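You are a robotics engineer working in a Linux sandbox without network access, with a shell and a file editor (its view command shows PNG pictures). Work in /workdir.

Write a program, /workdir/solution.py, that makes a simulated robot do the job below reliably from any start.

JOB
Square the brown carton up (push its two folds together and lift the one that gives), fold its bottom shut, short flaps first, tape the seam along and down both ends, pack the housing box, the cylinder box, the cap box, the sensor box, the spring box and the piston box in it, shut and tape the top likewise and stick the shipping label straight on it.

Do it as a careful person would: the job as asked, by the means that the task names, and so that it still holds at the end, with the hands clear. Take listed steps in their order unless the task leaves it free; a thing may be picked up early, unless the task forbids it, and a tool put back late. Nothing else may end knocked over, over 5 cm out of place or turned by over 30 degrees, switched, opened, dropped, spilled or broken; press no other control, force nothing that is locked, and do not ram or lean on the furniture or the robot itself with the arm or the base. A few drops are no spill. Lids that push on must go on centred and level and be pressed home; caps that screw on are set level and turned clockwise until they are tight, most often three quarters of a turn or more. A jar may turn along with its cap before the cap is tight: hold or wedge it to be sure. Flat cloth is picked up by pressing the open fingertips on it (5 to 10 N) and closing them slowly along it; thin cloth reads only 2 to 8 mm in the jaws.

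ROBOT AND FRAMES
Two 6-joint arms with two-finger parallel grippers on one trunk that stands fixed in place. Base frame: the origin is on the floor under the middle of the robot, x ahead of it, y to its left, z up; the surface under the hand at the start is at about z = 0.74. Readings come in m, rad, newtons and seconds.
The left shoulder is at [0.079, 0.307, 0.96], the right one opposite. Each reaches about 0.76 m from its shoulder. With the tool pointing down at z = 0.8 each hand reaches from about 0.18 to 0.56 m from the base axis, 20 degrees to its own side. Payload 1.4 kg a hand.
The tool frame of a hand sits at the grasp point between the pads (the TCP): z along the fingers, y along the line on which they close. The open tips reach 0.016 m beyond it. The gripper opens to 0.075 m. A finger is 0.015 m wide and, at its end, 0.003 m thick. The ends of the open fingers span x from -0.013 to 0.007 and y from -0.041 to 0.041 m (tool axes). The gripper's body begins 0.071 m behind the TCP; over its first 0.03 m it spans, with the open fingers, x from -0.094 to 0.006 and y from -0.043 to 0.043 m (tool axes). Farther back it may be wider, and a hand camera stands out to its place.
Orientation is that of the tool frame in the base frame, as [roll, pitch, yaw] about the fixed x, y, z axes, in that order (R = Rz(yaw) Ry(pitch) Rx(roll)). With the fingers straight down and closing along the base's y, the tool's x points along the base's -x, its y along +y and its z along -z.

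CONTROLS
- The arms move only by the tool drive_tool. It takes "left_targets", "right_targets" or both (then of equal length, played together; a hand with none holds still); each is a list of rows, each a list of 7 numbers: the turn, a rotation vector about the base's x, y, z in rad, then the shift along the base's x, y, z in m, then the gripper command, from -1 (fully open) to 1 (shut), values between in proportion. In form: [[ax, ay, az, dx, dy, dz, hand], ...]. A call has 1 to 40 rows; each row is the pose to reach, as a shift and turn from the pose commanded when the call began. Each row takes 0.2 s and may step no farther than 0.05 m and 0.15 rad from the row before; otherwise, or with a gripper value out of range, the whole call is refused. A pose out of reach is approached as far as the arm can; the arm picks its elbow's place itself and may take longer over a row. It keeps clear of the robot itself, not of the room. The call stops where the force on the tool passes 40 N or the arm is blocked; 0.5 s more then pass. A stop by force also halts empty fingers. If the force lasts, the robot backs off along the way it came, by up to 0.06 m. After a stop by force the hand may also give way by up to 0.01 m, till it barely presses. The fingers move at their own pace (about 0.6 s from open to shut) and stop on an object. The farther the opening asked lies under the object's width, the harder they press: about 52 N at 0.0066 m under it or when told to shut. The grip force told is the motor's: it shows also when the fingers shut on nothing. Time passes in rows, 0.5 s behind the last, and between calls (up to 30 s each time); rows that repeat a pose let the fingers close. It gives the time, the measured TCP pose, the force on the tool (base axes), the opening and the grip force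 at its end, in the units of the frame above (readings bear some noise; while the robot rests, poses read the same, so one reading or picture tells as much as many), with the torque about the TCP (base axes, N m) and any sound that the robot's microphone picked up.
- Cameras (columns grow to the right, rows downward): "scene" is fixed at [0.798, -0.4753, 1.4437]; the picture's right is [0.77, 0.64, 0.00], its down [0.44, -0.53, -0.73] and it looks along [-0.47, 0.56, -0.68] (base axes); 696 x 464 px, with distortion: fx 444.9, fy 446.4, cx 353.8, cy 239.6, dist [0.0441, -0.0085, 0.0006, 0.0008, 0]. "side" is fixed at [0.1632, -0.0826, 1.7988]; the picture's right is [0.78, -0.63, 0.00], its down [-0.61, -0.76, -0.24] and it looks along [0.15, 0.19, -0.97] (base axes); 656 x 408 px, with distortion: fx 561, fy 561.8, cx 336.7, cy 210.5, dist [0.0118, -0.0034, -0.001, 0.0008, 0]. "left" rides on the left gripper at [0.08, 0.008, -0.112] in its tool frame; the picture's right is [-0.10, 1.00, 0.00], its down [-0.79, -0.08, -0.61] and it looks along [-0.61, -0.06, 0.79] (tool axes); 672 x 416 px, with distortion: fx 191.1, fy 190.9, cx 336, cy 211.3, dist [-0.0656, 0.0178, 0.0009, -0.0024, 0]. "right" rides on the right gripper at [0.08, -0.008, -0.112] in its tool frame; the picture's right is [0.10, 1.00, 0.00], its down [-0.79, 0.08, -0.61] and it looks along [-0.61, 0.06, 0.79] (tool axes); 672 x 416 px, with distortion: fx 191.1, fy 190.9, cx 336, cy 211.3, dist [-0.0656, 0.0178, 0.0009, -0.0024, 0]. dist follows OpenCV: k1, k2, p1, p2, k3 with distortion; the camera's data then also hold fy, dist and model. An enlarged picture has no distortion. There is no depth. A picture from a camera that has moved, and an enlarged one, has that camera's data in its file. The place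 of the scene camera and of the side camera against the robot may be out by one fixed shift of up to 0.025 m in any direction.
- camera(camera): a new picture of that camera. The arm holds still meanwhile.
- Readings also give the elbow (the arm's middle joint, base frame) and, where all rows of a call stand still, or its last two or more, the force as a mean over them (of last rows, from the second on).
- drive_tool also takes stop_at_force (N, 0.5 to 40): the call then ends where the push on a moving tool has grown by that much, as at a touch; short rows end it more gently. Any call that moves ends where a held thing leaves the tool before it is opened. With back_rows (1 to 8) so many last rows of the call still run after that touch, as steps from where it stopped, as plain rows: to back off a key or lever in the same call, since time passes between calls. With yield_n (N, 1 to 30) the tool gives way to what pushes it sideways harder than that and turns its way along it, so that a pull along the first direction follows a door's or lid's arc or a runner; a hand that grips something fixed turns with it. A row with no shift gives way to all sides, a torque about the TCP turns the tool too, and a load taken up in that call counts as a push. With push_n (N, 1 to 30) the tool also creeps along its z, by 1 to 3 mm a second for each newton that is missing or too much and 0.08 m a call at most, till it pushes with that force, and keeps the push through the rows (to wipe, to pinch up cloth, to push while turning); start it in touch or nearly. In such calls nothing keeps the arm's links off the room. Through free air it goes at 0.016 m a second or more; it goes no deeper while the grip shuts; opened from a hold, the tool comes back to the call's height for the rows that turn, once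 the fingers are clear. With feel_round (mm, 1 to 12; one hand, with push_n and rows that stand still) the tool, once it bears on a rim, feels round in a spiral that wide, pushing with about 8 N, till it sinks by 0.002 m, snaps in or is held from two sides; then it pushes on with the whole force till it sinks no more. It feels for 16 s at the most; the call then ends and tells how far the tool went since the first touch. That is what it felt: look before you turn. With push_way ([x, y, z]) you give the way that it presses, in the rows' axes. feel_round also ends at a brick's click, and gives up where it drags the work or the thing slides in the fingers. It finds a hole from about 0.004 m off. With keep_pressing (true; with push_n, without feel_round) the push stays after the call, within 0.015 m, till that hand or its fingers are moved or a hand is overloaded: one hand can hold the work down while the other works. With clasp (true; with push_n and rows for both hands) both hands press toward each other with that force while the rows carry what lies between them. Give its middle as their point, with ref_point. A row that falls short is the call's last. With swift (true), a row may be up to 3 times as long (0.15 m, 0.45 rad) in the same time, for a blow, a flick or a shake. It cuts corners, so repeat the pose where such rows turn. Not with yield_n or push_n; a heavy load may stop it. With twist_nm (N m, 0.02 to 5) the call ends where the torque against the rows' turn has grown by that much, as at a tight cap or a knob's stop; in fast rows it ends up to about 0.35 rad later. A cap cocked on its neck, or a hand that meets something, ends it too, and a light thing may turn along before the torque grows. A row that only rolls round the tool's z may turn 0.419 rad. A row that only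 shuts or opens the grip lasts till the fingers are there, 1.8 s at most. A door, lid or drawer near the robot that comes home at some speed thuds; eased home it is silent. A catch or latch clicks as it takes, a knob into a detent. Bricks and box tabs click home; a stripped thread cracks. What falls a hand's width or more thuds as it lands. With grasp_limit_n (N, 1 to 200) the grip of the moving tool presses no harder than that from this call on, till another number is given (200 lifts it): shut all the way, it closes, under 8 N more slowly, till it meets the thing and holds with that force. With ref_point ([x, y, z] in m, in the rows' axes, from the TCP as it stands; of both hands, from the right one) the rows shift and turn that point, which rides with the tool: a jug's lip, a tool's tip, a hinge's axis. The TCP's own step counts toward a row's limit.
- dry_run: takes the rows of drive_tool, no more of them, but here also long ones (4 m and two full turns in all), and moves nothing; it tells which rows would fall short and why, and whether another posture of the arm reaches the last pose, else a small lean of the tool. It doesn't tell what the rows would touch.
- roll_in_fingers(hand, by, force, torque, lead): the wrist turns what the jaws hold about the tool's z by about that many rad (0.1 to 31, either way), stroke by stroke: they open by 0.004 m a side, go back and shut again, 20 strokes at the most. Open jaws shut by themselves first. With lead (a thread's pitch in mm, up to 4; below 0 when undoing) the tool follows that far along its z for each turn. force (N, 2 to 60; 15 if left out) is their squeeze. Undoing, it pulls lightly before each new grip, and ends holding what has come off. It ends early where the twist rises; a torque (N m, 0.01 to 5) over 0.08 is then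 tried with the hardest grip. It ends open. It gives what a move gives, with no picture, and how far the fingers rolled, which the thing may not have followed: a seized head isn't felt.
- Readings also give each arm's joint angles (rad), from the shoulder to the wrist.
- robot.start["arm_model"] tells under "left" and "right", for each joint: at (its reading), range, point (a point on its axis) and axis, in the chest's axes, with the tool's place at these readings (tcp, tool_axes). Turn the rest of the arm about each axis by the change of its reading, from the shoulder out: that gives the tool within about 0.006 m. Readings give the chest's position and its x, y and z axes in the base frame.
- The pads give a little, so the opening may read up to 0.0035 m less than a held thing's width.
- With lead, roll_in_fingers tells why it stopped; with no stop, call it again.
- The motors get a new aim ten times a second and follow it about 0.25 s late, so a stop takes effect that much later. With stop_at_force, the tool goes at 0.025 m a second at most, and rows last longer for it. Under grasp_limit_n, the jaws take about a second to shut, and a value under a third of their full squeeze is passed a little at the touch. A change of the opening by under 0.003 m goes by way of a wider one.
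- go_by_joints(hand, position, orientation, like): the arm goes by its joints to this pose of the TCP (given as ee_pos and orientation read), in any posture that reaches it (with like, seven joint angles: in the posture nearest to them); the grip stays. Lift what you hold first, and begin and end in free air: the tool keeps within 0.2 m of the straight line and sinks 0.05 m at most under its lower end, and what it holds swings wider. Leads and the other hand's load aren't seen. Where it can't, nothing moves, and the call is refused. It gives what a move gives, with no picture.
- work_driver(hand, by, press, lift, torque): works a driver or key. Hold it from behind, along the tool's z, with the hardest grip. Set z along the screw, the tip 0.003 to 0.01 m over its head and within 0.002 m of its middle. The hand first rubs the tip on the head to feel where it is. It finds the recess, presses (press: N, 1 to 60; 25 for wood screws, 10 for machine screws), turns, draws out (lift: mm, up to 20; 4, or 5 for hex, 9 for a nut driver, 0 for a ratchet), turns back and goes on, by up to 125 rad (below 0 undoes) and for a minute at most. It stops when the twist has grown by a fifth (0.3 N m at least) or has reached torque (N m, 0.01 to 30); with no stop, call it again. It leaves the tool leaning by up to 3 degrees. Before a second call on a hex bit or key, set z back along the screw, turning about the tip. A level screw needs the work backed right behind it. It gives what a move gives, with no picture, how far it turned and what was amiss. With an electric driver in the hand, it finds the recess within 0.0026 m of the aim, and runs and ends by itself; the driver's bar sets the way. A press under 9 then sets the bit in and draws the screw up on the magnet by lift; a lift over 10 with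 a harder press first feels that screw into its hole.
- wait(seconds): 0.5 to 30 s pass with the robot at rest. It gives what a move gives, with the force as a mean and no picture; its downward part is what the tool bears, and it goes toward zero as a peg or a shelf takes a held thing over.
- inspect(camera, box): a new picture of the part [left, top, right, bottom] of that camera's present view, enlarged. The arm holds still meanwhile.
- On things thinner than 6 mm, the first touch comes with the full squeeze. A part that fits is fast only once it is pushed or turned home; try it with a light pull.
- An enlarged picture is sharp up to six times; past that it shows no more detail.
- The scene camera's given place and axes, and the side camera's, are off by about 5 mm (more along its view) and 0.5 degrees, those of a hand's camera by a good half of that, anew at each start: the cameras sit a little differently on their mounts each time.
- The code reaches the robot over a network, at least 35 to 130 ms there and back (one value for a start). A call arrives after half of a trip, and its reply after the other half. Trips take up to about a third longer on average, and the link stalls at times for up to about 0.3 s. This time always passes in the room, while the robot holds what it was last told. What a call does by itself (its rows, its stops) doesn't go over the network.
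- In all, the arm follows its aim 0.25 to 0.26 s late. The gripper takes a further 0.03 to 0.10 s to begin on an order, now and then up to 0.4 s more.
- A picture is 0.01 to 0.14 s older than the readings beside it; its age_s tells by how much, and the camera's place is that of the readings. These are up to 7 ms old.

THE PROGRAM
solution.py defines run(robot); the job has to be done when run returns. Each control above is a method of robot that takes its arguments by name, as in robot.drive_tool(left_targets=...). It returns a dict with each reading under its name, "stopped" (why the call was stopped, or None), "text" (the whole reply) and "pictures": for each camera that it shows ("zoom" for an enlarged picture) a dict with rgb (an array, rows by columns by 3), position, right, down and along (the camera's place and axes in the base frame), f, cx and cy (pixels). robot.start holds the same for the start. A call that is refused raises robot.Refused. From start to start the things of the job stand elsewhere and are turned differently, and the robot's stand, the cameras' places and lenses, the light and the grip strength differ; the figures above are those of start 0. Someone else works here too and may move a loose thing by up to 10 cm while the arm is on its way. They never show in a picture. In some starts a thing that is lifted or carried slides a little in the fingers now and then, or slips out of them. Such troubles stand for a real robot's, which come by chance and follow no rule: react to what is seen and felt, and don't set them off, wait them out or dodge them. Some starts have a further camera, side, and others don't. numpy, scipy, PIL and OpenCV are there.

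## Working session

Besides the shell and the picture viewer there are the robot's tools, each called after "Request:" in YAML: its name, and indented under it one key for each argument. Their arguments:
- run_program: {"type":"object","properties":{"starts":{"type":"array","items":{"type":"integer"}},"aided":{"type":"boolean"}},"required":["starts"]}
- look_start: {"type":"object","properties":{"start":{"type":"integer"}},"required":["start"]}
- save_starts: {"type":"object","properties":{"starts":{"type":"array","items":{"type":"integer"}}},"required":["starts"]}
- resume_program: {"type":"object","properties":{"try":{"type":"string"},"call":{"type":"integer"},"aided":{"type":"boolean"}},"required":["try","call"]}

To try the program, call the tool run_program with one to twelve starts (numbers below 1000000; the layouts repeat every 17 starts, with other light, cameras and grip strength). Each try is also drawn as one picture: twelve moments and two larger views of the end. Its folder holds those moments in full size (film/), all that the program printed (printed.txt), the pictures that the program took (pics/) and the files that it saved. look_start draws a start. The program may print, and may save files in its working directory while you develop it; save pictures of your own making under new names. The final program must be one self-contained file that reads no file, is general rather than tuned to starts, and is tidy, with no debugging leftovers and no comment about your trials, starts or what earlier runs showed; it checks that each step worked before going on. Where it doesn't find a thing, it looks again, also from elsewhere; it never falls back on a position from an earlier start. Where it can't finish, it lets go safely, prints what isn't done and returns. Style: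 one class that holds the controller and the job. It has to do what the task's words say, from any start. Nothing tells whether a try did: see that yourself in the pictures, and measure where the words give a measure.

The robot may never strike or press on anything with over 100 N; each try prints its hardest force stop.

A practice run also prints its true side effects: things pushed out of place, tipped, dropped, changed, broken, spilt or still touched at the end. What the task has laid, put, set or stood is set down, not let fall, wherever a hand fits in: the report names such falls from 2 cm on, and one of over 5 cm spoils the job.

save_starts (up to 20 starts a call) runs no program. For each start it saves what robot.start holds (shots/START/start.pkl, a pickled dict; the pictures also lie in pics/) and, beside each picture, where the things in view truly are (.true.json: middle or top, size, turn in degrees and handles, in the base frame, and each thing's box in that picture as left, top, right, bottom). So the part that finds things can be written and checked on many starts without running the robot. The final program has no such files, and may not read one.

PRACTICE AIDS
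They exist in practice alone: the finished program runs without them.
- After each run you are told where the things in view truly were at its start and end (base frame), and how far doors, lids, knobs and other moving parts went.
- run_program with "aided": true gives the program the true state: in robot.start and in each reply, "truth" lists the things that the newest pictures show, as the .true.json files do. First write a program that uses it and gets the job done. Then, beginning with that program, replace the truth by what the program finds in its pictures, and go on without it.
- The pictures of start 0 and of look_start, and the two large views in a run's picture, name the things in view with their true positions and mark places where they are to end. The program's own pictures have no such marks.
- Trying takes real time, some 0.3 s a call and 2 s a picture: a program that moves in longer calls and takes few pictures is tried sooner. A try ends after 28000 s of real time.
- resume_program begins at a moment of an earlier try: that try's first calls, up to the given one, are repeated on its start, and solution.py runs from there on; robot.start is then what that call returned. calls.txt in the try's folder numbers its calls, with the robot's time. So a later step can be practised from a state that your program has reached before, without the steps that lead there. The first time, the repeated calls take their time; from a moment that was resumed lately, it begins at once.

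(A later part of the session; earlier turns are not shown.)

```bash
cd /workdir; cat src/d_aims.py src/f_core.py
```

```text
# ---------------------------------------------------------------- what the hands aim for

# What a hand carries: its name, its balls, its weight and its centre of gravity, in the tool frame.
Load = namedtuple("Load", "name balls weight centre")
NO_LOAD = Load("", np.zeros((0, 4)), 0, ZERO)

# A true pose of the tool, its opening, the force that it exerts at a point of its own frame, and a torque.
Aim = namedtuple("Aim", "pos rot opening force at torque load", defaults=(0, ZERO, TIP, ZERO, NO_LOAD))

# Aims that the hands reach together, at `pace` metres a row, and keep for `hold` rows;
# `grips` is the width of what they must then have between their fingers. An `exact` step is corrected by the readings.
Step = namedtuple("Step", "left right pace hold grips exact", defaults=(None, None, 0.03, 0, None, False))

# A function that gives steps in the frame of a site, and its arguments' least, best and greatest values.
Recipe = namedtuple("Recipe", "steps choices")
Plan = namedtuple("Plan", "margin site steps costs")

# An arm as balls: the hand with its load where it truly is, the hand where it is told to go, and the links;
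# and the room that its joints have left, in radians.
Body = namedtuple("Body", "hand told links room")


def hull(points):
    return cv2.approxPolyDP(cv2.convexHull(np.float32(points)[:, :2].copy()), 0.002, True)[:, 0]


def rim_balls(carton):
    """Balls round the foot of the carton's outline, in the frame of its site."""
    corners = np.vstack([part.shape.starts @ part.rot.T + part.pos for part in carton._replace(site=ZERO).parts()])
    points = np.vstack(np.linspace(hull(corners), np.roll(hull(corners), 1, 0), 12))
    return np.array([(*point, z, 0.005) for point in points
                     for z in np.arange(TABLE + 0.003, min(corners[:, 2].max(), TABLE + 0.04), 0.03)])


def shadow(balls, height):
    """An upright solid round those of the balls that reach below this height."""
    rings = [ball[:3] + ball[3] * heading(angle) for ball in balls if ball[2] - ball[3] < height
             for angle in range(0, 360, 45)]
    return Part(prism(hull(rings), 0, height), ZERO, np.eye(3), "")


def touching(point, rot, opening=0, force=ZERO, at=TIP, torque=ZERO, load=NO_LOAD):
    """The aim that brings the tool's point `at` to the given point."""
    return Aim(point - rot @ at, rot, opening, force, at, torque, load)


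def shifted(aim, by, **changes):
    """The aim moved aside, exerting no force."""
    return aim._replace(**{"pos": aim.pos + by, "force": ZERO, "torque": ZERO, **changes})


def blend(start, end, share):
    pos, force, at, torque = (getattr(start, name) * (1 - share) + getattr(end, name) * share
                              for name in ("pos", "force", "at", "torque"))
    rot = from_rotvec(share * to_rotvec(end.rot @ start.rot.T)) @ start.rot
    return Aim(pos, rot, end.opening, force, at, torque, end.load)


def loaded(hand, aim, joints):
    """The joint angles to ask for in place of these, so that the soft joints bear the aim's load and force."""
    joints = np.clip(joints, *JOINT_RANGE.T)
    if not (aim.force.any() or aim.load.weight):
        return joints
    arm, weight = chain(hand, joints), aim.load.weight * Z
    moments = (aim.torque + cross(arm.rot @ aim.at, aim.force) + cross(arm.rot @ aim.load.centre, weight)
               + cross((arm.tcp - arm.points).T, aim.force + weight).T)
    return joints + (arm.axes * moments).sum(1) / JOINT_STIFFNESS


def aims_of(step):
    return {hand: aim for hand, aim in zip(HANDS, step) if aim}


def at_site(site, steps):
    """Steps given in the frame of a site on the table (x, y, yaw), in the base frame."""
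    origin, rot = vec(*site[:2], 0), turn(Z, site[2])
    return [step._replace(**{hand: aim._replace(pos=origin + rot @ aim.pos, rot=rot @ aim.rot,
                                                force=rot @ aim.force, torque=rot @ aim.torque)
                             for hand, aim in aims_of(step).items()}) for step in steps]


def seen_from(site, other):
    """One site in the frame of another."""
    return vec(*(turn(Z, -site[2])[:2, :2] @ np.subtract(other, site)[:2]), wrap(other[2] - site[2]))


def alike(site, other):
    return np.abs(seen_from(site, other) / (0.012, 0.012, 8)).max() < 1


def planes(parts):
    """The parts' faces in the base frame: normals, offsets, and where each part's sides and its two ends begin."""
    normals = [part.shape.normals @ part.rot.T for part in parts]
    return (np.vstack(normals), np.concatenate([part.shape.offsets + n @ part.pos for part, n in zip(parts, normals)]),
            np.cumsum([0] + [count for n in normals for count in (len(n) - 2, 2)])[:-1])


def gap(balls, solids):
    """A lower bound of the distance between balls and the solids with these planes."""
    normals, offsets, starts = solids
    beyond = np.maximum.reduceat(balls[:, :3] @ normals.T - offsets, starts, axis=1)
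    most, least = np.maximum(beyond[:, ::2], beyond[:, 1::2]), np.minimum(beyond[:, ::2], beyond[:, 1::2])
    return (np.where(least > 0, np.hypot(most, least), most) - balls[:, 3:]).min()


BEAM = Part(block(-0.13, 0.13, -0.46, 0.46, 0.86, 0.9), np.zeros(3), np.eye(3), "")
POLE = Part(disc(0, 0, 0.01, 0, 2), np.zeros(3), np.eye(3), "")
STAND = planes([BEAM, POLE, BEAM._replace(shape=block(-0.13, 0.146, -0.46, 0.46, 0.6, 0.85))])
TABLE_TOP = Part(block(-1, 2, -2, 2, 0, TABLE - 0.02), np.zeros(3), np.eye(3), "")
EASE = 0.012
PARKED = vec(-0.25, -0.1, 1.9, 1.34, 1.57, -0.25)
OVER_MIDDLE = [(0.9, 0.45, 1.3, 1.3, 1.57, 0.9), (1.0, 0.5, 1.4, 1.3, 2.2, 0.3), (0.8, 0.5, 1.3, 1.2, 1.7, -1.5),
               (-0.2, -0.4, 2.7, 0.0, 0.8, -0.7), (0.5, 0.2, 2.3, -0.2, 0.9, 1.0), (-0.1, 0.4, 2.0, 1.2, 1.1, 0.8)]
OVER_SIDE = [(-0.25, 0.0, 1.75, 1.35, 1.57, 0.1), (-0.2, -0.1, 1.9, 1.3, 1.7, 1.7), (0.1, -0.2, 2.5, 0.5, 2.3, -1.0)]

# How far the readings may be out. An arm: its joints' zeros, its camera's mount and its own mount.
ARM_DOUBT = np.repeat([0.015, 0.05, 0.0012, 0.005, 0.006, 0.007], 3)
CAMERA_DOUBT = np.repeat([0.02, 0.01], 3)
VIEW_DOUBT = np.repeat([0.0008, 0.003], 3)
PLACE_DOUBT = vec(0.03, 0.03, 10)


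class Packer:
    """Controls the robot and does the job."""

    def __init__(self, robot):
        self.robot = robot
        self.readings = robot.start
        self.cameras = {name: picture for name, picture in robot.start["pictures"].items() if name != "zoom"}
        self.errors = {name: np.zeros(18 if name in HANDS else 6) for name in self.cameras}
        self.casts = {}
        self.places = {}
        self.carton = self.gun_home = None
        self.outcomes = ()
        self.done = set()
        self.room = self.table = np.full(FLOOR.shape[:2], 1, np.float32)
        self.sent = {hand: self.read_pose(hand) for hand in HANDS}
        self.aims = {hand: Aim(*self.sent[hand], WIDE) for hand in HANDS}
        self.unsure = set()
        self.drag = {hand: np.zeros(6) for hand in HANDS}

    # ------------------------------------------------------------ readings

    def call(self, control, **arguments):
        reply = getattr(self.robot, control)(**arguments)
        if "left_ee_pos" in reply:
            self.readings = reply
        return reply

    def read_pose(self, hand):
        return (vec(*self.readings[hand + "_ee_pos"]),
                Rotation.from_euler("xyz", self.readings[hand + "_orientation"]).as_matrix())

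    def opening(self, hand):
        return self.readings[hand + "_opening"]

    def true_pose(self, hand, read=None, errors=None):
        """Where the tool truly is when its pose reads so."""
        errors = self.errors[hand] if errors is None else errors
        arm = chain(hand, joints_for(hand, *(read or self.read_pose(hand)))[0] + errors[:6])
        tilt, pivot = from_rotvec(errors[15:18]), vec(0.4, 0, TABLE)
        return pivot + errors[12:15] + tilt @ (arm.tcp - pivot), tilt @ arm.rot

    def joints(self, hand, aim):
        """The joint angles, as they would read, that put the tool truly at the aim, and their room."""
        errors = self.errors[hand]
        tilt, pivot = from_rotvec(-errors[15:18]), vec(0.4, 0, TABLE)
        joints, room = joints_for(hand, pivot + tilt @ (aim.pos - errors[12:15] - pivot), tilt @ aim.rot)
        joints -= errors[:6]
        return joints, min(joint_room(joints), room + 0.1)

    def aim_at(self, hand, joints):
        return Aim(*self.true_pose(hand, chain(hand, vec(*joints))[:2]), self.aims[hand].opening,
                   load=self.aims[hand].load)

    # ------------------------------------------------------------ moving

    def command(self, hand, aim, drag):
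        joints = loaded(hand, aim, self.joints(hand, aim)[0]) + drag
        return chain(hand, np.clip(joints, JOINT_RANGE[:, 0] + 0.02, JOINT_RANGE[:, 1] - 0.02))[:2]

    def move(self, *steps):
        """Takes the hands through the steps, in as few calls as may be."""
        paths = {hand: [self.aims[hand]] for step in steps for hand in aims_of(step)}
        for index, step in enumerate(steps):
            ends = {hand: (path[-1], getattr(step, hand) or path[-1]) for hand, path in paths.items()}
            count = max(self.rows_between(hand, *ends[hand], step.pace) for hand in paths)
            for hand, (start, end) in ends.items():
                paths[hand] += [blend(start, end, row / count) for row in range(1, count + 1)] + [end] * step.hold
            if step.grips or step.exact or index == len(steps) - 1:
                for first in range(1, len(paths[hand]), 40):
                    self.drive({hand: path[first:first + 40] for hand, path in paths.items()})
                if step.exact:
                    self.settle(step)
                paths = {hand: [self.aims[hand]] for hand in paths}
            for hand in aims_of(step) if step.grips else ():
                if not max(step.grips - 0.006, 0.0004) < self.opening(hand) < step.grips + 0.005:
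                    raise RuntimeError(f"the {hand} hand does not hold what it should")

    def settle(self, step):
        """Nudges the hands till they are at their aims, but for the way in which they press."""
        for _ in range(3):
            nudged = {}
            for hand, aim in aims_of(step).items():
                pos, rot = self.true_pose(hand)
                miss = aim.pos - pos + (aim.rot - rot) @ aim.at
                miss -= unit(aim.force) * (miss @ unit(aim.force))
                if np.linalg.norm(miss) > 0.05:
                    raise RuntimeError(f"something holds the {hand} hand back")
                if np.linalg.norm(miss) > 0.0016:
                    nudge = np.clip(0.8 * miss, -0.012, 0.012)
                    nudged[hand] = [aim._replace(pos=self.aims[hand].pos + share * nudge) for share in (0.4, 0.8, 1)]
            if not nudged:
                return
            self.drive(nudged)

    def rows_between(self, hand, start, end, pace):
        (pos0, rot0), (pos1, rot1) = (self.command(hand, aim, 0) for aim in (start, end))
        return int(max(np.linalg.norm(pos1 - pos0) / pace, np.linalg.norm(to_rotvec(rot1 @ rot0.T)) / 0.12)) + 1

    def rows_for(self, hand, path):
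        """The rows that take a hand along a path, leading each joint by what its friction holds it back."""
        (sent_pos, sent_rot), before, rows = self.sent[hand], self.joints(hand, self.aims[hand])[0], [np.zeros(7)]
        for aim in path:
            joints, last = self.joints(hand, aim)[0], from_rotvec(rows[-1][:3])
            self.drag[hand], before = np.clip(self.drag[hand] + 2 * (joints - before), -JOINT_DRAG, JOINT_DRAG), joints
            pos, rot = self.command(hand, aim, self.drag[hand])
            turned = from_rotvec(at_most(to_rotvec(rot @ sent_rot.T @ last.T), 0.145)) @ last
            moved = rows[-1][3:6] + at_most(pos - sent_pos - rows[-1][3:6], 0.049)
            rows.append(np.r_[to_rotvec(turned), moved, 1 - 2 * aim.opening / WIDE])
        return np.array(rows)

    def drive(self, paths):
        """Sends the hands along paths of equal length, going on past rows that fall only a little short."""
        rows = {hand: self.rows_for(hand, path) for hand, path in paths.items()}
        reply = self.call("drive_tool", **{hand + "_targets": rows[hand][1:].tolist() for hand in paths})
        if reply["stopped"]:
            for hand in HANDS:
                self.sent[hand] = self.read_pose(hand)
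                self.aims[hand] = Aim(*self.true_pose(hand), self.aims[hand].opening, load=self.aims[hand].load)
            self.unsure = set(HANDS)
            raise RuntimeError(reply["stopped"])
        shorts = {hand: (int(row), float(metres), float(radians)) for hand, row, metres, radians in re.findall(
            r"(left|right) hand out of reach.*?row (\d+).*?short by (\S+) m and (\S+) rad", reply["text"])}
        done = min([row for row, _, _ in shorts.values()] + [len(path) for path in paths.values()])
        for hand, path in paths.items():
            (before, row), (_, metres, radians) = rows[hand][done - 1:done + 1], shorts.get(hand, ZERO)
            self.sent[hand] = (self.sent[hand][0] + row[3:6] + at_most((before - row)[3:6], metres),
                               from_rotvec(row[:3] + at_most((before - row)[:3], radians)) @ self.sent[hand][1])
            self.aims[hand] = path[done - 1]
        self.unsure |= set(shorts)
        for hand, (_, metres, radians) in shorts.items():
            if metres > 0.03 or radians > 0.14:
                raise RuntimeError(f"the {hand} hand cannot reach where it should")
        if any(path[done:] for path in paths.values()):
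            self.drive({hand: path[done:] for hand, path in paths.items()})

    def body(self, hand, aim):
        joints, room = self.joints(hand, aim)
        told = loaded(hand, aim, joints)
        balls, arm = hand_balls(round(aim.opening, 3)), chain(hand, told)
        links = link_balls(arm)
        return Body(np.vstack([placed(np.vstack([balls, aim.load.balls]), aim.pos, aim.rot), links[-2:]]),
                    placed(balls, arm.tcp, arm.rot), links[:-2],
                    min(room - 0.1, joint_room(told), 2 * (JOINT_GIVE - np.abs(told - joints).max()),
                        6 * (TOOL_GIVE - np.linalg.norm(arm.tcp - aim.pos))))

    def clearance(self, own, other, solids):
        """The room to spare between one arm's body and the other's, the stand, walls and solids."""
        real = np.vstack([own.hand, own.links])
        least = min(gap(np.vstack([own.hand, own.told, own.links[-3:] + (0, 0, 0, 0.014)]), STAND) - 0.015,
                    gap(real, solids), (on_floor(self.room, real) - real[:, 3]).min())
        if other is not None:
            least = min(least, apart(real, np.vstack([other.hand, other.links])) - 0.01,
                        apart(own.links, np.vstack(other[1:3])) - 0.05, apart(own.told, other.links) - 0.05)
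        return least

    def obstacles(self, without=()):
        """The parts of all things that stand on the table."""
        parts = [TABLE_TOP] + (self.carton.parts() if self.carton and "carton" not in without else [])
        for name, place in self.places.items():
            if name not in without and name != "carton":
                parts += THINGS[name].model(*place)
        return parts

    def travel(self, hand, goal):
        """Takes a hand through free air to an aim, round whatever is in the way."""
        solids, other = planes(self.obstacles()), self.body(OTHER[hand], self.aims[OTHER[hand]])
        first, last = (np.clip(self.joints(hand, aim)[0], *JOINT_RANGE.T) for aim in (self.aims[hand], goal))

        def on_the_way(joints):
            return self.aim_at(hand, joints)._replace(opening=goal.opening)

        def spare(joints):
            return self.clearance(self.body(hand, on_the_way(joints)), other, solids)

        def between(stops):
            return np.vstack([np.linspace(a, b, int(np.abs((b - a) * JOINT_LEVER).sum() / 0.04) + 2)[1:]
                              for a, b in zip(stops, stops[1:])])

        ends = [(joints, min(spare(joints), 0.02) - 0.003) for joints in (first, last)]
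        chance = np.random.default_rng(0)
        detours = [[np.clip(first + share * (last - first) + chance.normal(0, size, 6) / np.sqrt(JOINT_LEVER),
                            JOINT_RANGE[:, 0] + 0.05, JOINT_RANGE[:, 1] - 0.05) for share in shares]
                   for size in np.linspace(0.05, 0.4, 250) for shares in ((0.5,), (0.1, 0.9))]
        best = (-np.inf, None)
        for stops in [[]] + detours:
            path, worst = between([first, *stops, last]), 0
            for joints in chance.permutation(path):
                wanted = min(0.02, *(end + 0.1 * np.abs((joints - at) * JOINT_LEVER).sum() for at, end in ends))
                worst = min(worst, spare(joints) - wanted)
                if worst < best[0]:
                    break
            else:
                best = (worst, path)
            if best[0] >= 0:
                break
        if best[0] < -0.022:
            raise RuntimeError(f"there is no free way for the {hand} hand")
        self.move(*(Step(**{hand: aim}, pace=0.04) for aim in [*map(on_the_way, best[1][:-1]), goal]))

    def park(self, *hands):
        for hand in hands:
            if np.abs(self.joints(hand, self.aims[hand])[0] - PARKED).max() > 0.02:
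                self.travel(hand, self.aim_at(hand, PARKED))
            if hand in self.unsure:
                self.unsure.remove(hand)
                self.call("go_by_joints", hand=hand, position=self.sent[hand][0].tolist(),
                          orientation=Rotation.from_matrix(self.sent[hand][1]).as_euler("xyz").tolist(),
                          like=list(self.readings[hand + "_joint angles"]))

    # ------------------------------------------------------------ planning

    def busy(self, hand):
        """Whether a hand presses on something or carries it."""
        return bool(self.aims[hand].force.any() or self.aims[hand].load.name)

    def margins(self, steps, solids):
        """For each aim of the steps, the room to spare in the joints and round the arm, in metres."""
        margins, bodies = [], {hand: self.body(hand, self.aims[hand]) for hand in HANDS if self.busy(hand)}
        for step in steps:
            bodies.update({hand: self.body(hand, aim) for hand, aim in aims_of(step).items()})
            for hand in aims_of(step):
                margins += [0.1 * bodies[hand].room, self.clearance(bodies[hand], bodies.get(OTHER[hand]), solids)]
        return margins

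    def footing(self, rim, solids, site):
        """The room to spare round a carton's rim at a site, and between its foot and the table's edge."""
        balls = placed(rim, vec(*site[:2], 0), turn(Z, site[2]))
        return [gap(balls, solids), on_floor(self.room, balls).min() - 0.02,
                on_floor(self.table, 0.75 * balls[:, :2] + 0.25 * site[:2]).min()]

    def plan(self, recipes, site, without=("carton",), roaming=None, reserved=()):
        """Chooses the recipes' arguments, and a site for a `roaming` carton, so that most room is left."""
        solids = planes(self.obstacles(without))
        footing = partial(self.footing, roaming and rim_balls(roaming), planes([*self.obstacles(without), *reserved]))
        sites = [(0.15, site[0], 0.65), (-0.4, site[1], 0.4), (-160, site[2], 30)] if roaming else []
        low, best, high = np.reshape(sum((list(recipe.choices) for recipe in recipes), sites), (-1, 3)).T
        liked = 1 + np.clip((best - low) / (high - low), 0.02, 0.98)

        @lru_cache(None)
        def judge(index, place, choice):
            steps = recipes[index].steps(*choice)
            return steps, self.margins(at_site(place, steps), solids)

        def outcome(shares):
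            values = iter(low + (shares - 1) * (high - low))
            place = vec(*islice(values, 3)) if roaming else site
            judged = [judge(index, tuple(place), tuple(islice(values, len(recipe.choices))))
                      for index, recipe in enumerate(recipes)]
            margins = sum((margins for _, margins in judged), [])
            if roaming:
                margins += footing(place) * 4 + [footing(on_way)[0] + EASE
                                                 for on_way in np.linspace(roaming.site, place, 6)[1:-1]]
            lack = np.maximum(1 - np.array(margins) / EASE, 0)
            return Plan(min(margins), place, [steps for steps, _ in judged],
                        np.r_[lack * (1 + np.minimum(lack, 3)), 0.7 * (shares - liked)])

        def cost(shares):
            return np.linalg.norm(outcome(shares).costs)

        if len(liked) == 0 or cost(liked) == 0:
            return outcome(liked)
        chance, starts = np.random.default_rng(0), [liked]
        for _ in range(6000 if roaming else 12):
            shares = np.clip(liked + chance.normal(0.1, 0.15, len(liked)), 1.02, 1.98)
            shares[:len(sites)] = chance.uniform(1, 2, len(sites))
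            if len(starts) < 120 and (not roaming or min(footing(low + (shares - 1) * (high - low))) > 0):
                starts.append(shares)
        ends = []
        for shares in sorted(starts, key=cost)[:5 if roaming else 2]:
            ends.append(optimize.least_squares(lambda x: outcome(x).costs, shares, bounds=(1, 2), diff_step=0.002,
                                               x_scale=0.03, ftol=0.003, max_nfev=25).x)
            if cost(ends[-1]) < 1:
                break
        return outcome(min(ends, key=cost))

    # ------------------------------------------------------------ looking

    def camera_pose(self, view, errors):
        pos, rot = view["given"]
        if view["camera"] not in HANDS:
            return pos + errors[:3], from_rotvec(errors[3:]) @ rot
        (read_pos, read_rot), (true_pos, true_rot) = view["read"], self.true_pose(view["camera"], view["read"], errors)
        return (true_pos + true_rot @ (read_rot.T @ (pos - read_pos) + errors[6:9]),
                true_rot @ from_rotvec(errors[9:12]) @ read_rot.T @ rot)

    def optics(self, camera, picture):
        view = {"camera": camera, "read": camera in HANDS and self.read_pose(camera), "maps": {},
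                "given": (vec(*picture["position"]), frame(vec(*picture["along"]), x=vec(*picture["right"]))),
                "focal": vec(picture["f"], picture.get("fy", picture["f"])), "middle": vec(picture["cx"], picture["cy"]),
                "dist": vec(*picture.get("dist", np.zeros(5)))}
        view["pose"] = self.camera_pose(view, self.errors[camera])
        return view

    def develop(self, camera, picture):
        """A picture with its optics, its colours freed of the cast, and a mask of the robot's arms."""
        view = self.optics(camera, picture)
        view["rgb"] = cv2.GaussianBlur(np.asarray(picture["rgb"], np.float32), (0, 0), 0.7)
        logs = np.log(view["rgb"] + 4)
        tone = np.dstack([logs[..., 0] - logs[..., 1], logs[..., 2] - logs[..., 1], logs.mean(2)])
        if camera not in self.casts:
            self.casts[camera] = colour_cast(view, tone)
        view["tone"] = tone - self.casts[camera]
        height, width = tone.shape[:2]
        grid = np.stack(np.meshgrid(np.arange(2, width, 4), np.arange(2, height, 4)), -1)
        ways, hidden = rays(view, grid), False
        for hand in HANDS:
            balls = np.vstack(self.body(hand, Aim(*self.true_pose(hand), self.opening(hand)))[::2])
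            offsets, radii = balls[:, :3] - view["pose"][0], balls[:, 3] + (0.003 if hand == camera else 0.01)
            tangents = (offsets ** 2).sum(1) - radii ** 2
            hidden |= (ways @ offsets[tangents > 0.003].T > np.sqrt(tangents[tangents > 0.003])).any(1)
        if view["pose"][0][0] < 0.2:
            hidden |= first_hits(view["pose"][0], ways, [BEAM])[1] == 0
        view["free"] = cv2.resize(1 - hidden.reshape(grid.shape[:2]).astype(np.float32), (width, height))
        return view

    def look(self, camera):
        return self.develop(camera, self.call("camera", camera=camera)["pictures"][camera])

    def watch(self, point, radius):
        """Enlarged views of a place from the fixed cameras."""
        views = []
        for camera in sorted(set(self.cameras) - set(HANDS)):
            optics = self.optics(camera, self.cameras[camera])
            half = radius * optics["focal"] / np.linalg.norm(point - optics["pose"][0])
            size = np.shape(self.cameras[camera]["rgb"])[1::-1]
            box = np.clip(project(optics, point) + [-half, half], 0, size).astype(int)
            if (box[1] - box[0] > 0.8 * half).all():
                views.append(self.develop(camera, self.call("inspect", camera=camera, box=box.ravel().tolist())["pictures"]["zoom"]))
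        return views

    def find(self, name, views, region, least=0.45):
        """Seeks a thing within a region of FLOOR and gives its place, or None."""
        thing, others = THINGS[name], self.obstacles([name, "board"])
        best, merit = None, 0
        for middle in patches(mosaic(views, thing.colour, thing.height) * region, thing.width, region, thing.patches):
            near = best_views(views, vec(*middle, TABLE + thing.height), 0.02 + 0.7 * thing.width, 5)
            for view in near[:3]:
                rough = search([view], thing.model, middle, 0.015 + thing.width / 3, thing.yaws, others[1:],
                               0.004 + thing.width / 30)
                for _, *guess in rough[rough[:, 0] > max(merit, 0.15)][:2]:
                    place, _, share = fit([view], lambda x: thing.model(*x), guess, PLACE_DOUBT,
                                          (0.012, 0.007, 0.004), others[1:])
                    if share > least and gap(np.array([[*place[:2], TABLE + 0.02, 0.015]]), planes(others)) > 0:
                        support = share * np.mean([search([each], thing.model, place[:2], 0.008, place[2:], others[1:],
                                                          0.004)[0, 0] for each in near])
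                        best, merit = (place, support) if support > merit else (best, merit)
        return best
```

```bash
cd /workdir; sed -n 1,330p src/c_vision.py
```

```text
# ---------------------------------------------------------------- models of the things

Prism = namedtuple("Prism", "normals offsets starts ends faces")
Part = namedtuple("Part", "shape pos rot colour")


def prism(corners, low, high):
    """A convex solid: a polygon, given anticlockwise, drawn out along z."""
    corners = np.asarray(corners, float)
    count = len(corners)
    index = np.arange(count)
    sides = np.roll(corners, -1, 0) - corners
    normals = np.column_stack([sides[:, 1], -sides[:, 0], 0 * index]) / np.linalg.norm(sides, axis=1)[:, None]
    foot, top = (np.column_stack([corners, np.full(count, z)]) for z in (low, high))
    return Prism(np.vstack([normals, -Z, Z]), np.r_[(normals * foot).sum(1), -low, high],
                 np.vstack([foot, top, foot]), np.vstack([np.roll(foot, -1, 0), np.roll(top, -1, 0), top]),
                 np.column_stack([np.tile(index, 3), np.r_[0 * index + count, 0 * index + count + 1, np.roll(index, 1)]]))


def block(x0, x1, y0, y1, z0, z1):
    return prism([(x0, y0), (x1, y0), (x1, y1), (x0, y1)], z0, z1)


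def disc(x, y, radius, low, high):
    return prism([(x + radius * cos(a), y + radius * sin(a)) for a in range(0, 360, 15)], low, high)


LENGTH, WIDTH, FLAP, CARD = 0.22, 0.15, 0.075, 0.0035
SHORT_HINGE, LONG_HINGE = 0.042, 0.0455
END = LENGTH / 2 + CARD
FLANK = WIDTH / 2 + CARD
RIM = LONG_HINGE + FLAP
FACE = LONG_HINGE + CARD / 2
WALLS = [block(-half, half, 0, CARD, -hinge, hinge)
         for half, hinge in ((WIDTH / 2, SHORT_HINGE), (LENGTH / 2, LONG_HINGE))]
FLAPS = [block(-half + 0.003, half - 0.003, -CARD / 2, CARD / 2, 0, FLAP) for half in (WIDTH / 2, LENGTH / 2)]


def carton_parts(centre, axes, corner=90, upper=(0, 0, 0, 0), lower=(0, 0, 0, 0)):
    """Walls and flaps. The axes are length u, width v and tube w; sides go +u, +v, -u, -v."""
    u, v, w = axes.T
    slant = cos(corner) * u + sin(corner) * v
    parts = []
    for index in range(4):
        sign, long = (1, 1, -1, -1)[index], index % 2
        middle = centre + sign * (WIDTH / 2 * slant if long else LENGTH / 2 * u)
        out = sign * (v if long else cross(slant, w))
        parts.append(Part(WALLS[long], middle, frame(w, y=out), "card"))
        for up, fold in ((w, upper[index]), (-w, lower[index])):
            hinge = middle + CARD / 2 * out + (LONG_HINGE if long else SHORT_HINGE) * up
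            rot = frame(cos(fold) * up - sin(fold) * out, x=cross(out, up))
            parts.append(Part(FLAPS[long], hinge, rot, "card"))
    return parts


class Carton(NamedTuple):
    """How the carton is: `upper` are the folds of the flaps that face up, or the robot while it lies."""
    site: np.ndarray
    corner: float = 2
    upper: tuple = (0, 0, 0, 0)
    lower: float = 0
    lying: bool = True

    def centre(self):
        if self.lying:
            slant = cos(self.corner) * heading(self.site[2]) + sin(self.corner) * Z
            return vec(*self.site[:2], TABLE + CARD) + WIDTH / 2 * slant
        return vec(*self.site[:2], TABLE + (FACE if self.lower else RIM))

    def parts(self):
        axes = turn(Z, self.site[2]) @ turn(X, 90 * self.lying)
        return carton_parts(self.centre(), axes, self.corner, self.upper, [self.lower] * 4)


def flat_carton(x, y, yaw):
    """The flat carton with its middle at x, y. A carton's site is the middle of what it rests on."""
    return Carton(vec(x, y, yaw) - WIDTH / 2 * heading(yaw))


@lru_cache(64)
def flat_parts(x, y, yaw):
    return flat_carton(x, y, yaw).parts()


BOARD_TOP = TABLE + 0.008
BOXES = {"housing": ("red", vec(0.088, 0.046, 0.030)), "cylinder": ("green", vec(0.088, 0.046, 0.034)),
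         "cap": ("blue", vec(0.088, 0.046, 0.036)), "sensor": ("white", vec(0.080, 0.036, 0.026)),
         "spring": ("yellow", vec(0.056, 0.042, 0.028)), "piston": ("black", vec(0.052, 0.046, 0.030))}
BOX_SHAPES = {name: block(-size[0] / 2, size[0] / 2, -size[1] / 2, size[1] / 2, 0, size[2])
              for name, (_, size) in BOXES.items()}
BOARD = block(-0.135, 0.135, -0.12, 0.12, 0, BOARD_TOP - TABLE)


@lru_cache(64)
def box_parts(name, x, y, yaw, foot=BOARD_TOP):
    return [Part(BOX_SHAPES[name], vec(x, y, foot), turn(Z, yaw), BOXES[name][0])]


def board_parts(x, y, yaw):
    return [Part(BOARD, vec(x, y, TABLE), turn(Z, yaw), "card")]


# The gun's frame: x from the handle to the roller, -y toward the work, z up while it lies on its side.
GUN_HEIGHT = 0.029
ROLLER, ROLLER_RADIUS = vec(0.142, -0.049, 0), 0.011
GUN = [(block(-0.15, -0.025, -0.0275, -0.0075, -0.015, 0.015), "red"),
       (disc(0.035, 0.0095, 0.053, -0.024, 0.024), "card"), (disc(0.035, 0.0095, 0.037, 0.0, 0.0245), "red"),
       (block(0.09, 0.15, -0.06, -0.02, -0.029, 0.027), "")]


def gun_parts(pos, rot):
    return [Part(shape, pos, rot, colour) for shape, colour in GUN]


def lying_gun(x, y, yaw):
    return gun_parts(vec(x, y, TABLE + GUN_HEIGHT), turn(Z, yaw))


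# The label's frame: x along its length, away from the end that sticks out of the feeder.
LABEL_LENGTH, LABEL_WIDTH, FEEDER_HEIGHT = 0.114, 0.076, 0.075
LABEL = block(-LABEL_LENGTH / 2, LABEL_LENGTH / 2, -LABEL_WIDTH / 2, LABEL_WIDTH / 2, -0.0002, 0.0002)
FEEDER = block(-0.034, 0.084, -0.06, 0.06, -FEEDER_HEIGHT, -0.001)


def label_parts(middle, slope, x, y, yaw):
    """A label with its middle at this point of a site's frame."""
    return [Part(LABEL, vec(x, y, 0) + turn(Z, yaw) @ middle, turn(Z, yaw) @ turn(Y, slope), "paper")]


def feeder_parts(x, y, yaw):
    label, = label_parts((TABLE + FEEDER_HEIGHT) * Z, 0, x, y, yaw)
    return [label, label._replace(shape=FEEDER, colour="")]


# A thing's model by x, y and yaw; the colour, width and height of the patch that it shows; how many
# such patches are worth a closer look; and the yaws to try.
Thing = namedtuple("Thing", "model colour width height patches yaws")
THINGS = {"carton": Thing(flat_parts, "card", 0.24, 0.01, 1, range(-180, 0, 6)),
          "board": Thing(board_parts, "card", 0.22, 0.008, 3, range(-180, 0, 6)),
          **{name: Thing(partial(box_parts, name), colour, 0.05, 0.025, 4, range(-180, 0, 12))
             for name, (colour, _) in sorted(BOXES.items(), key=lambda item: item[1][0] == "white")},
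          "gun": Thing(lying_gun, "red", 0.09, 0.053, 2, range(-180, 180, 6)),
          "label": Thing(feeder_parts, "paper", 0.08, FEEDER_HEIGHT, 4, range(-110, 70, 10))}


# ---------------------------------------------------------------- seeing

# Hue, its tolerance and the least and greatest saturation, in the plane of log(R/G) and log(B/G).
HUES = {"card": (-56, 16, 0.17, 9), "tape": (-58, 13, 0.52, 9), "red": (-3, 22, 0.33, 9),
        "green": (-143, 28, 0.33, 9), "blue": (116, 28, 0.28, 9), "yellow": (-84, 13, 0.38, 9),
        "table": (-162, 35, 0.11, 0.4)}
TABLE_TONE = vec(-0.21, -0.07, 0)

Edges = namedtuple("Edges", "part local pixel normal inner scale")


def ramp(value, edge, width):
    return np.clip(0.5 + (value - edge) / width, 0, 1)


def likeness(view, colour):
    """For each pixel, how much it looks like the named colour, from 0 to 1."""
    if colour not in view["maps"]:
        red, blue, light = cv2.split(view["tone"])
        saturation = np.hypot(red, blue)
        if colour == "white":
            like = ramp(-saturation, -0.16, 0.08) * ramp(light, -0.7, 0.2)
        elif colour == "paper":
            like = ramp(-saturation, -0.13, 0.1) * ramp(light, 0.25, 0.25)
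        elif colour == "black":
            like = ramp(-saturation, -0.26, 0.1) * ramp(-light, 0.65, 0.3)
        else:
            hue, spread, least, most = HUES[colour]
            off = np.abs(wrap(np.degrees(np.arctan2(blue, red)) - hue))
            like = ramp(-off, -spread, 10) * ramp(saturation, least, 0.12) * ramp(-saturation, -most, 0.12)
        view["maps"][colour] = like.astype(np.float32)
    return view["maps"][colour]


def project(view, points, pose=None):
    """Pixels of points in the base frame; those far outside the field get negative ones."""
    pos, rot = pose or view["pose"]
    local = (np.atleast_2d(points) - pos) @ rot
    depth = np.maximum(local[..., 2], 1e-6)
    x, y = np.clip(local[..., 0] / depth, -9, 9), np.clip(local[..., 1] / depth, -9, 9)
    k1, k2, p1, p2, k3 = view["dist"]
    r = x * x + y * y
    gain = 1 + r * (k1 + r * (k2 + r * k3))
    bent = np.stack([x * gain + 2 * p1 * x * y + p2 * (r + 2 * x * x),
                     y * gain + p1 * (r + 2 * y * y) + 2 * p2 * x * y], -1)
    return np.where(r[..., None] < 6, bent * view["focal"] + view["middle"], -999)


def rays(view, pixels):
    """Unit directions of pixels in the base frame."""
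    (fx, fy), (cx, cy) = view["focal"], view["middle"]
    flat = cv2.undistortPointsIter(np.asarray(pixels, float).reshape(-1, 1, 2),
                                   np.array([[fx, 0, cx], [0, fy, cy], [0, 0, 1]]), view["dist"],
                                   None, None, (3, 20, 1e-7))[:, 0]
    ways = np.column_stack([flat, np.ones(len(flat))]) @ view["pose"][1].T
    return ways / np.linalg.norm(ways, axis=1)[:, None]


def sample(image, pixels):
    """The image's values at an array of pixels; zero outside it."""
    flat = pixels.reshape(-1, 2).astype(np.float32)
    grid = np.resize(flat, (len(flat) // 1024 + 1, 1024, 2))
    values = cv2.remap(image, grid[..., 0], grid[..., 1], cv2.INTER_LINEAR)
    return values.reshape(-1, *image.shape[2:])[:len(flat)].reshape(pixels.shape[:-1] + image.shape[2:])


def first_hits(origin, ways, parts):
    """Distance to, index of and face normal of the first part that each ray meets."""
    nearest, which, normal = np.full(len(ways), np.inf), np.full(len(ways), -1), np.zeros((len(ways), 3))
    for index, part in enumerate(parts):
        normals = part.shape.normals @ part.rot.T
        slope = ways @ normals.T + 1e-12
        reach = (part.shape.offsets - normals @ (origin - part.pos)) / slope
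        entries = np.where(slope < 0, reach, -np.inf)
        enter = entries.max(1)
        hit = (enter < np.where(slope > 0, reach, np.inf).min(1)) & (enter > 0) & (enter < nearest)
        nearest[hit], which[hit], normal[hit] = enter[hit], index, normals[entries.argmax(1)[hit]]
    return nearest, which, normal


def outline(view, parts, screens=(), spacing=0.008):
    """Points on the edges of the parts that should show in the view; `screens` only hide them."""
    eye = view["pose"][0]
    owner, local, along, outward = [], [], [], []
    for index, part in enumerate(parts):
        shape = part.shape
        facing = shape.normals @ (part.rot.T @ (eye - part.pos)) > shape.offsets
        for edge in np.flatnonzero(facing[shape.faces[:, 0]] != facing[shape.faces[:, 1]]):
            run = shape.ends[edge] - shape.starts[edge]
            count = int(np.linalg.norm(run) / spacing + 0.5)
            if count and part.colour:
                local.append(shape.starts[edge] + np.outer((np.arange(count) + 0.5) / count, run))
                owner += [index] * count
                along += [part.rot @ unit(run)] * count
                outward += [part.rot @ shape.normals[shape.faces[edge]].sum(0)] * count
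    owner, local = np.array(owner, int), np.vstack(local + [np.zeros((0, 3))])
    along, outward = np.reshape(along, (-1, 3)), np.reshape(outward, (-1, 3))
    points = on_parts(parts, owner, local)
    distance = np.linalg.norm(points - eye, axis=1)
    ways = (points - eye) / distance[:, None]
    aside = np.cross(ways, along)
    aside *= (np.sign((aside * outward).sum(1)) / (np.linalg.norm(aside, axis=1) + 1e-9))[:, None]
    solids = list(parts) + list(screens)
    nudge = aside / distance[:, None]
    before, _, own_face = first_hits(eye, ways - 0.004 * nudge, solids)
    beyond, behind, next_face = first_hits(eye, ways + 0.004 * nudge, solids)
    colours = np.array([part.colour for part in solids] + [""])
    inner = colours[behind] == colours[owner]
    pixel = project(view, points)
    tangent = project(view, points + 0.001 * along) - pixel
    normal = tangent[:, ::-1] * (1, -1) / (np.linalg.norm(tangent, axis=1)[:, None] + 1e-9)
    scale = (normal * (project(view, points + 0.001 * aside) - pixel)).sum(1) / 0.001
    normal *= np.sign(scale)[:, None]
    keep = (np.minimum(before, beyond) > distance - 0.015) & (np.abs(scale) > 50)
    keep &= first_hits(eye, ways, solids)[0] > distance - 0.002
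    keep &= ~inner | ((own_face * next_face).sum(1) < 0.7)
    if view["free"] is not None:
        keep &= sample(view["free"], pixel) > 0.9
    return Edges(*(field[keep] for field in (owner, local, pixel, normal, inner, np.abs(scale))))


def on_parts(parts, owner, local):
    """Points given in their parts' frames, in the base frame."""
    rots, origins = np.array([part.rot for part in parts]), np.array([part.pos for part in parts])
    return np.einsum("nij,nj->ni", rots[owner], local) + origins[owner]


def match(view, parts, edges, reach):
    """Seeks each edge point across its edge, as far as `reach`: the pixels found and their quality."""
    if not len(edges.part):
        return edges.pixel, np.zeros(0)
    span = np.clip(reach * edges.scale, 3, 60)
    steps = np.arange(-int(span.max()) - 5, int(span.max()) + 6)
    tangent = edges.normal[:, ::-1] * (1, -1)
    lines = (edges.pixel[:, None, None] + steps[:, None, None] * edges.normal[:, None, None]
             + vec(-1.5, 0, 1.5)[:, None] * tangent[:, None, None])
    like = np.zeros(lines.shape[:2])
    colours = np.array([part.colour for part in parts])[edges.part]
    for colour in set(colours):
        like[colours == colour] = sample(likeness(view, colour), lines[colours == colour]).mean(2)
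    shade = sample(view["rgb"], lines).mean(2)
    slope = np.linalg.norm(np.gradient(shade, axis=1), axis=2)
    inside = np.maximum(np.roll(like, 1, 1), (np.roll(like, 2, 1) + np.roll(like, 3, 1)) / 2)
    outside = (np.roll(like, -2, 1) + np.roll(like, -3, 1) + np.roll(like, -4, 1)) / 3
    fits = np.where(edges.inner[:, None], 0.6 * inside * outside, np.clip(inside - outside, 0, 1))
    quality = fits * slope / (slope + np.where(edges.inner, 6, 2)[:, None])
    quality *= (slope >= np.roll(slope, 1, 1)) & (slope >= np.roll(slope, -1, 1)) & (np.abs(steps) <= span[:, None])
    free = sample(view["free"], lines[:, :, 1])
    quality *= (np.roll(free, 4, 1) > 0.9) & (np.roll(free, -4, 1) > 0.9)
    best = (quality * np.exp(-(steps / span[:, None]) ** 2)).argmax(1)
    rows = np.arange(len(best))
    low, top, high = (slope[rows, (best + k) % len(steps)] for k in (-1, 0, 1))
    offset = steps[best] + np.clip(0.5 * (high - low) / (2 * top - low - high + 1e-6), -0.5, 0.5)
    return edges.pixel + offset[:, None] * edges.normal, quality[rows, best]


def sightings(view, parts, reach, screens=(), spacing=0.008):
    """The edge points that were found, at the pixels where they were, and how many were sought."""
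    edges = outline(view, parts, screens, spacing)
    pixel, quality = match(view, parts, edges, reach)
    return Edges(*(field[quality > 0.25] for field in edges._replace(pixel=pixel))), np.sum(~edges.inner)


def misses(view, parts, edges, pose=None):
    """How far, in metres at the thing, the model's edges lie from where they were seen."""
    pixel = project(view, on_parts(parts, edges.part, edges.local), pose)
    return np.clip(((pixel - edges.pixel) * edges.normal).sum(1) / edges.scale, -0.1, 0.1)



def fit(views, model, guess, spread, reaches=(0.02, 0.012, 0.007, 0.004), screens=(), pose_of=None):
    """Fits the numbers of a model, and by `pose_of` those of the camera, to the edges in the views.

    `spread` gives the guess's standard deviations, or its covariance. Returns the numbers, their
    covariance and the share of the outline that was found where the model puts it.
    """
    guess, spread = np.array(guess, float), np.array(spread, float)
    covariance = np.diag(spread ** 2) if spread.ndim == 1 else spread
    whiten = np.linalg.inv(np.linalg.cholesky(covariance))
    steps = 0.01 * np.sqrt(np.diag(covariance))

    def gaps(x):
        parts = model(x)
        return np.concatenate([misses(view, parts, edges, pose_of and pose_of(x))
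```

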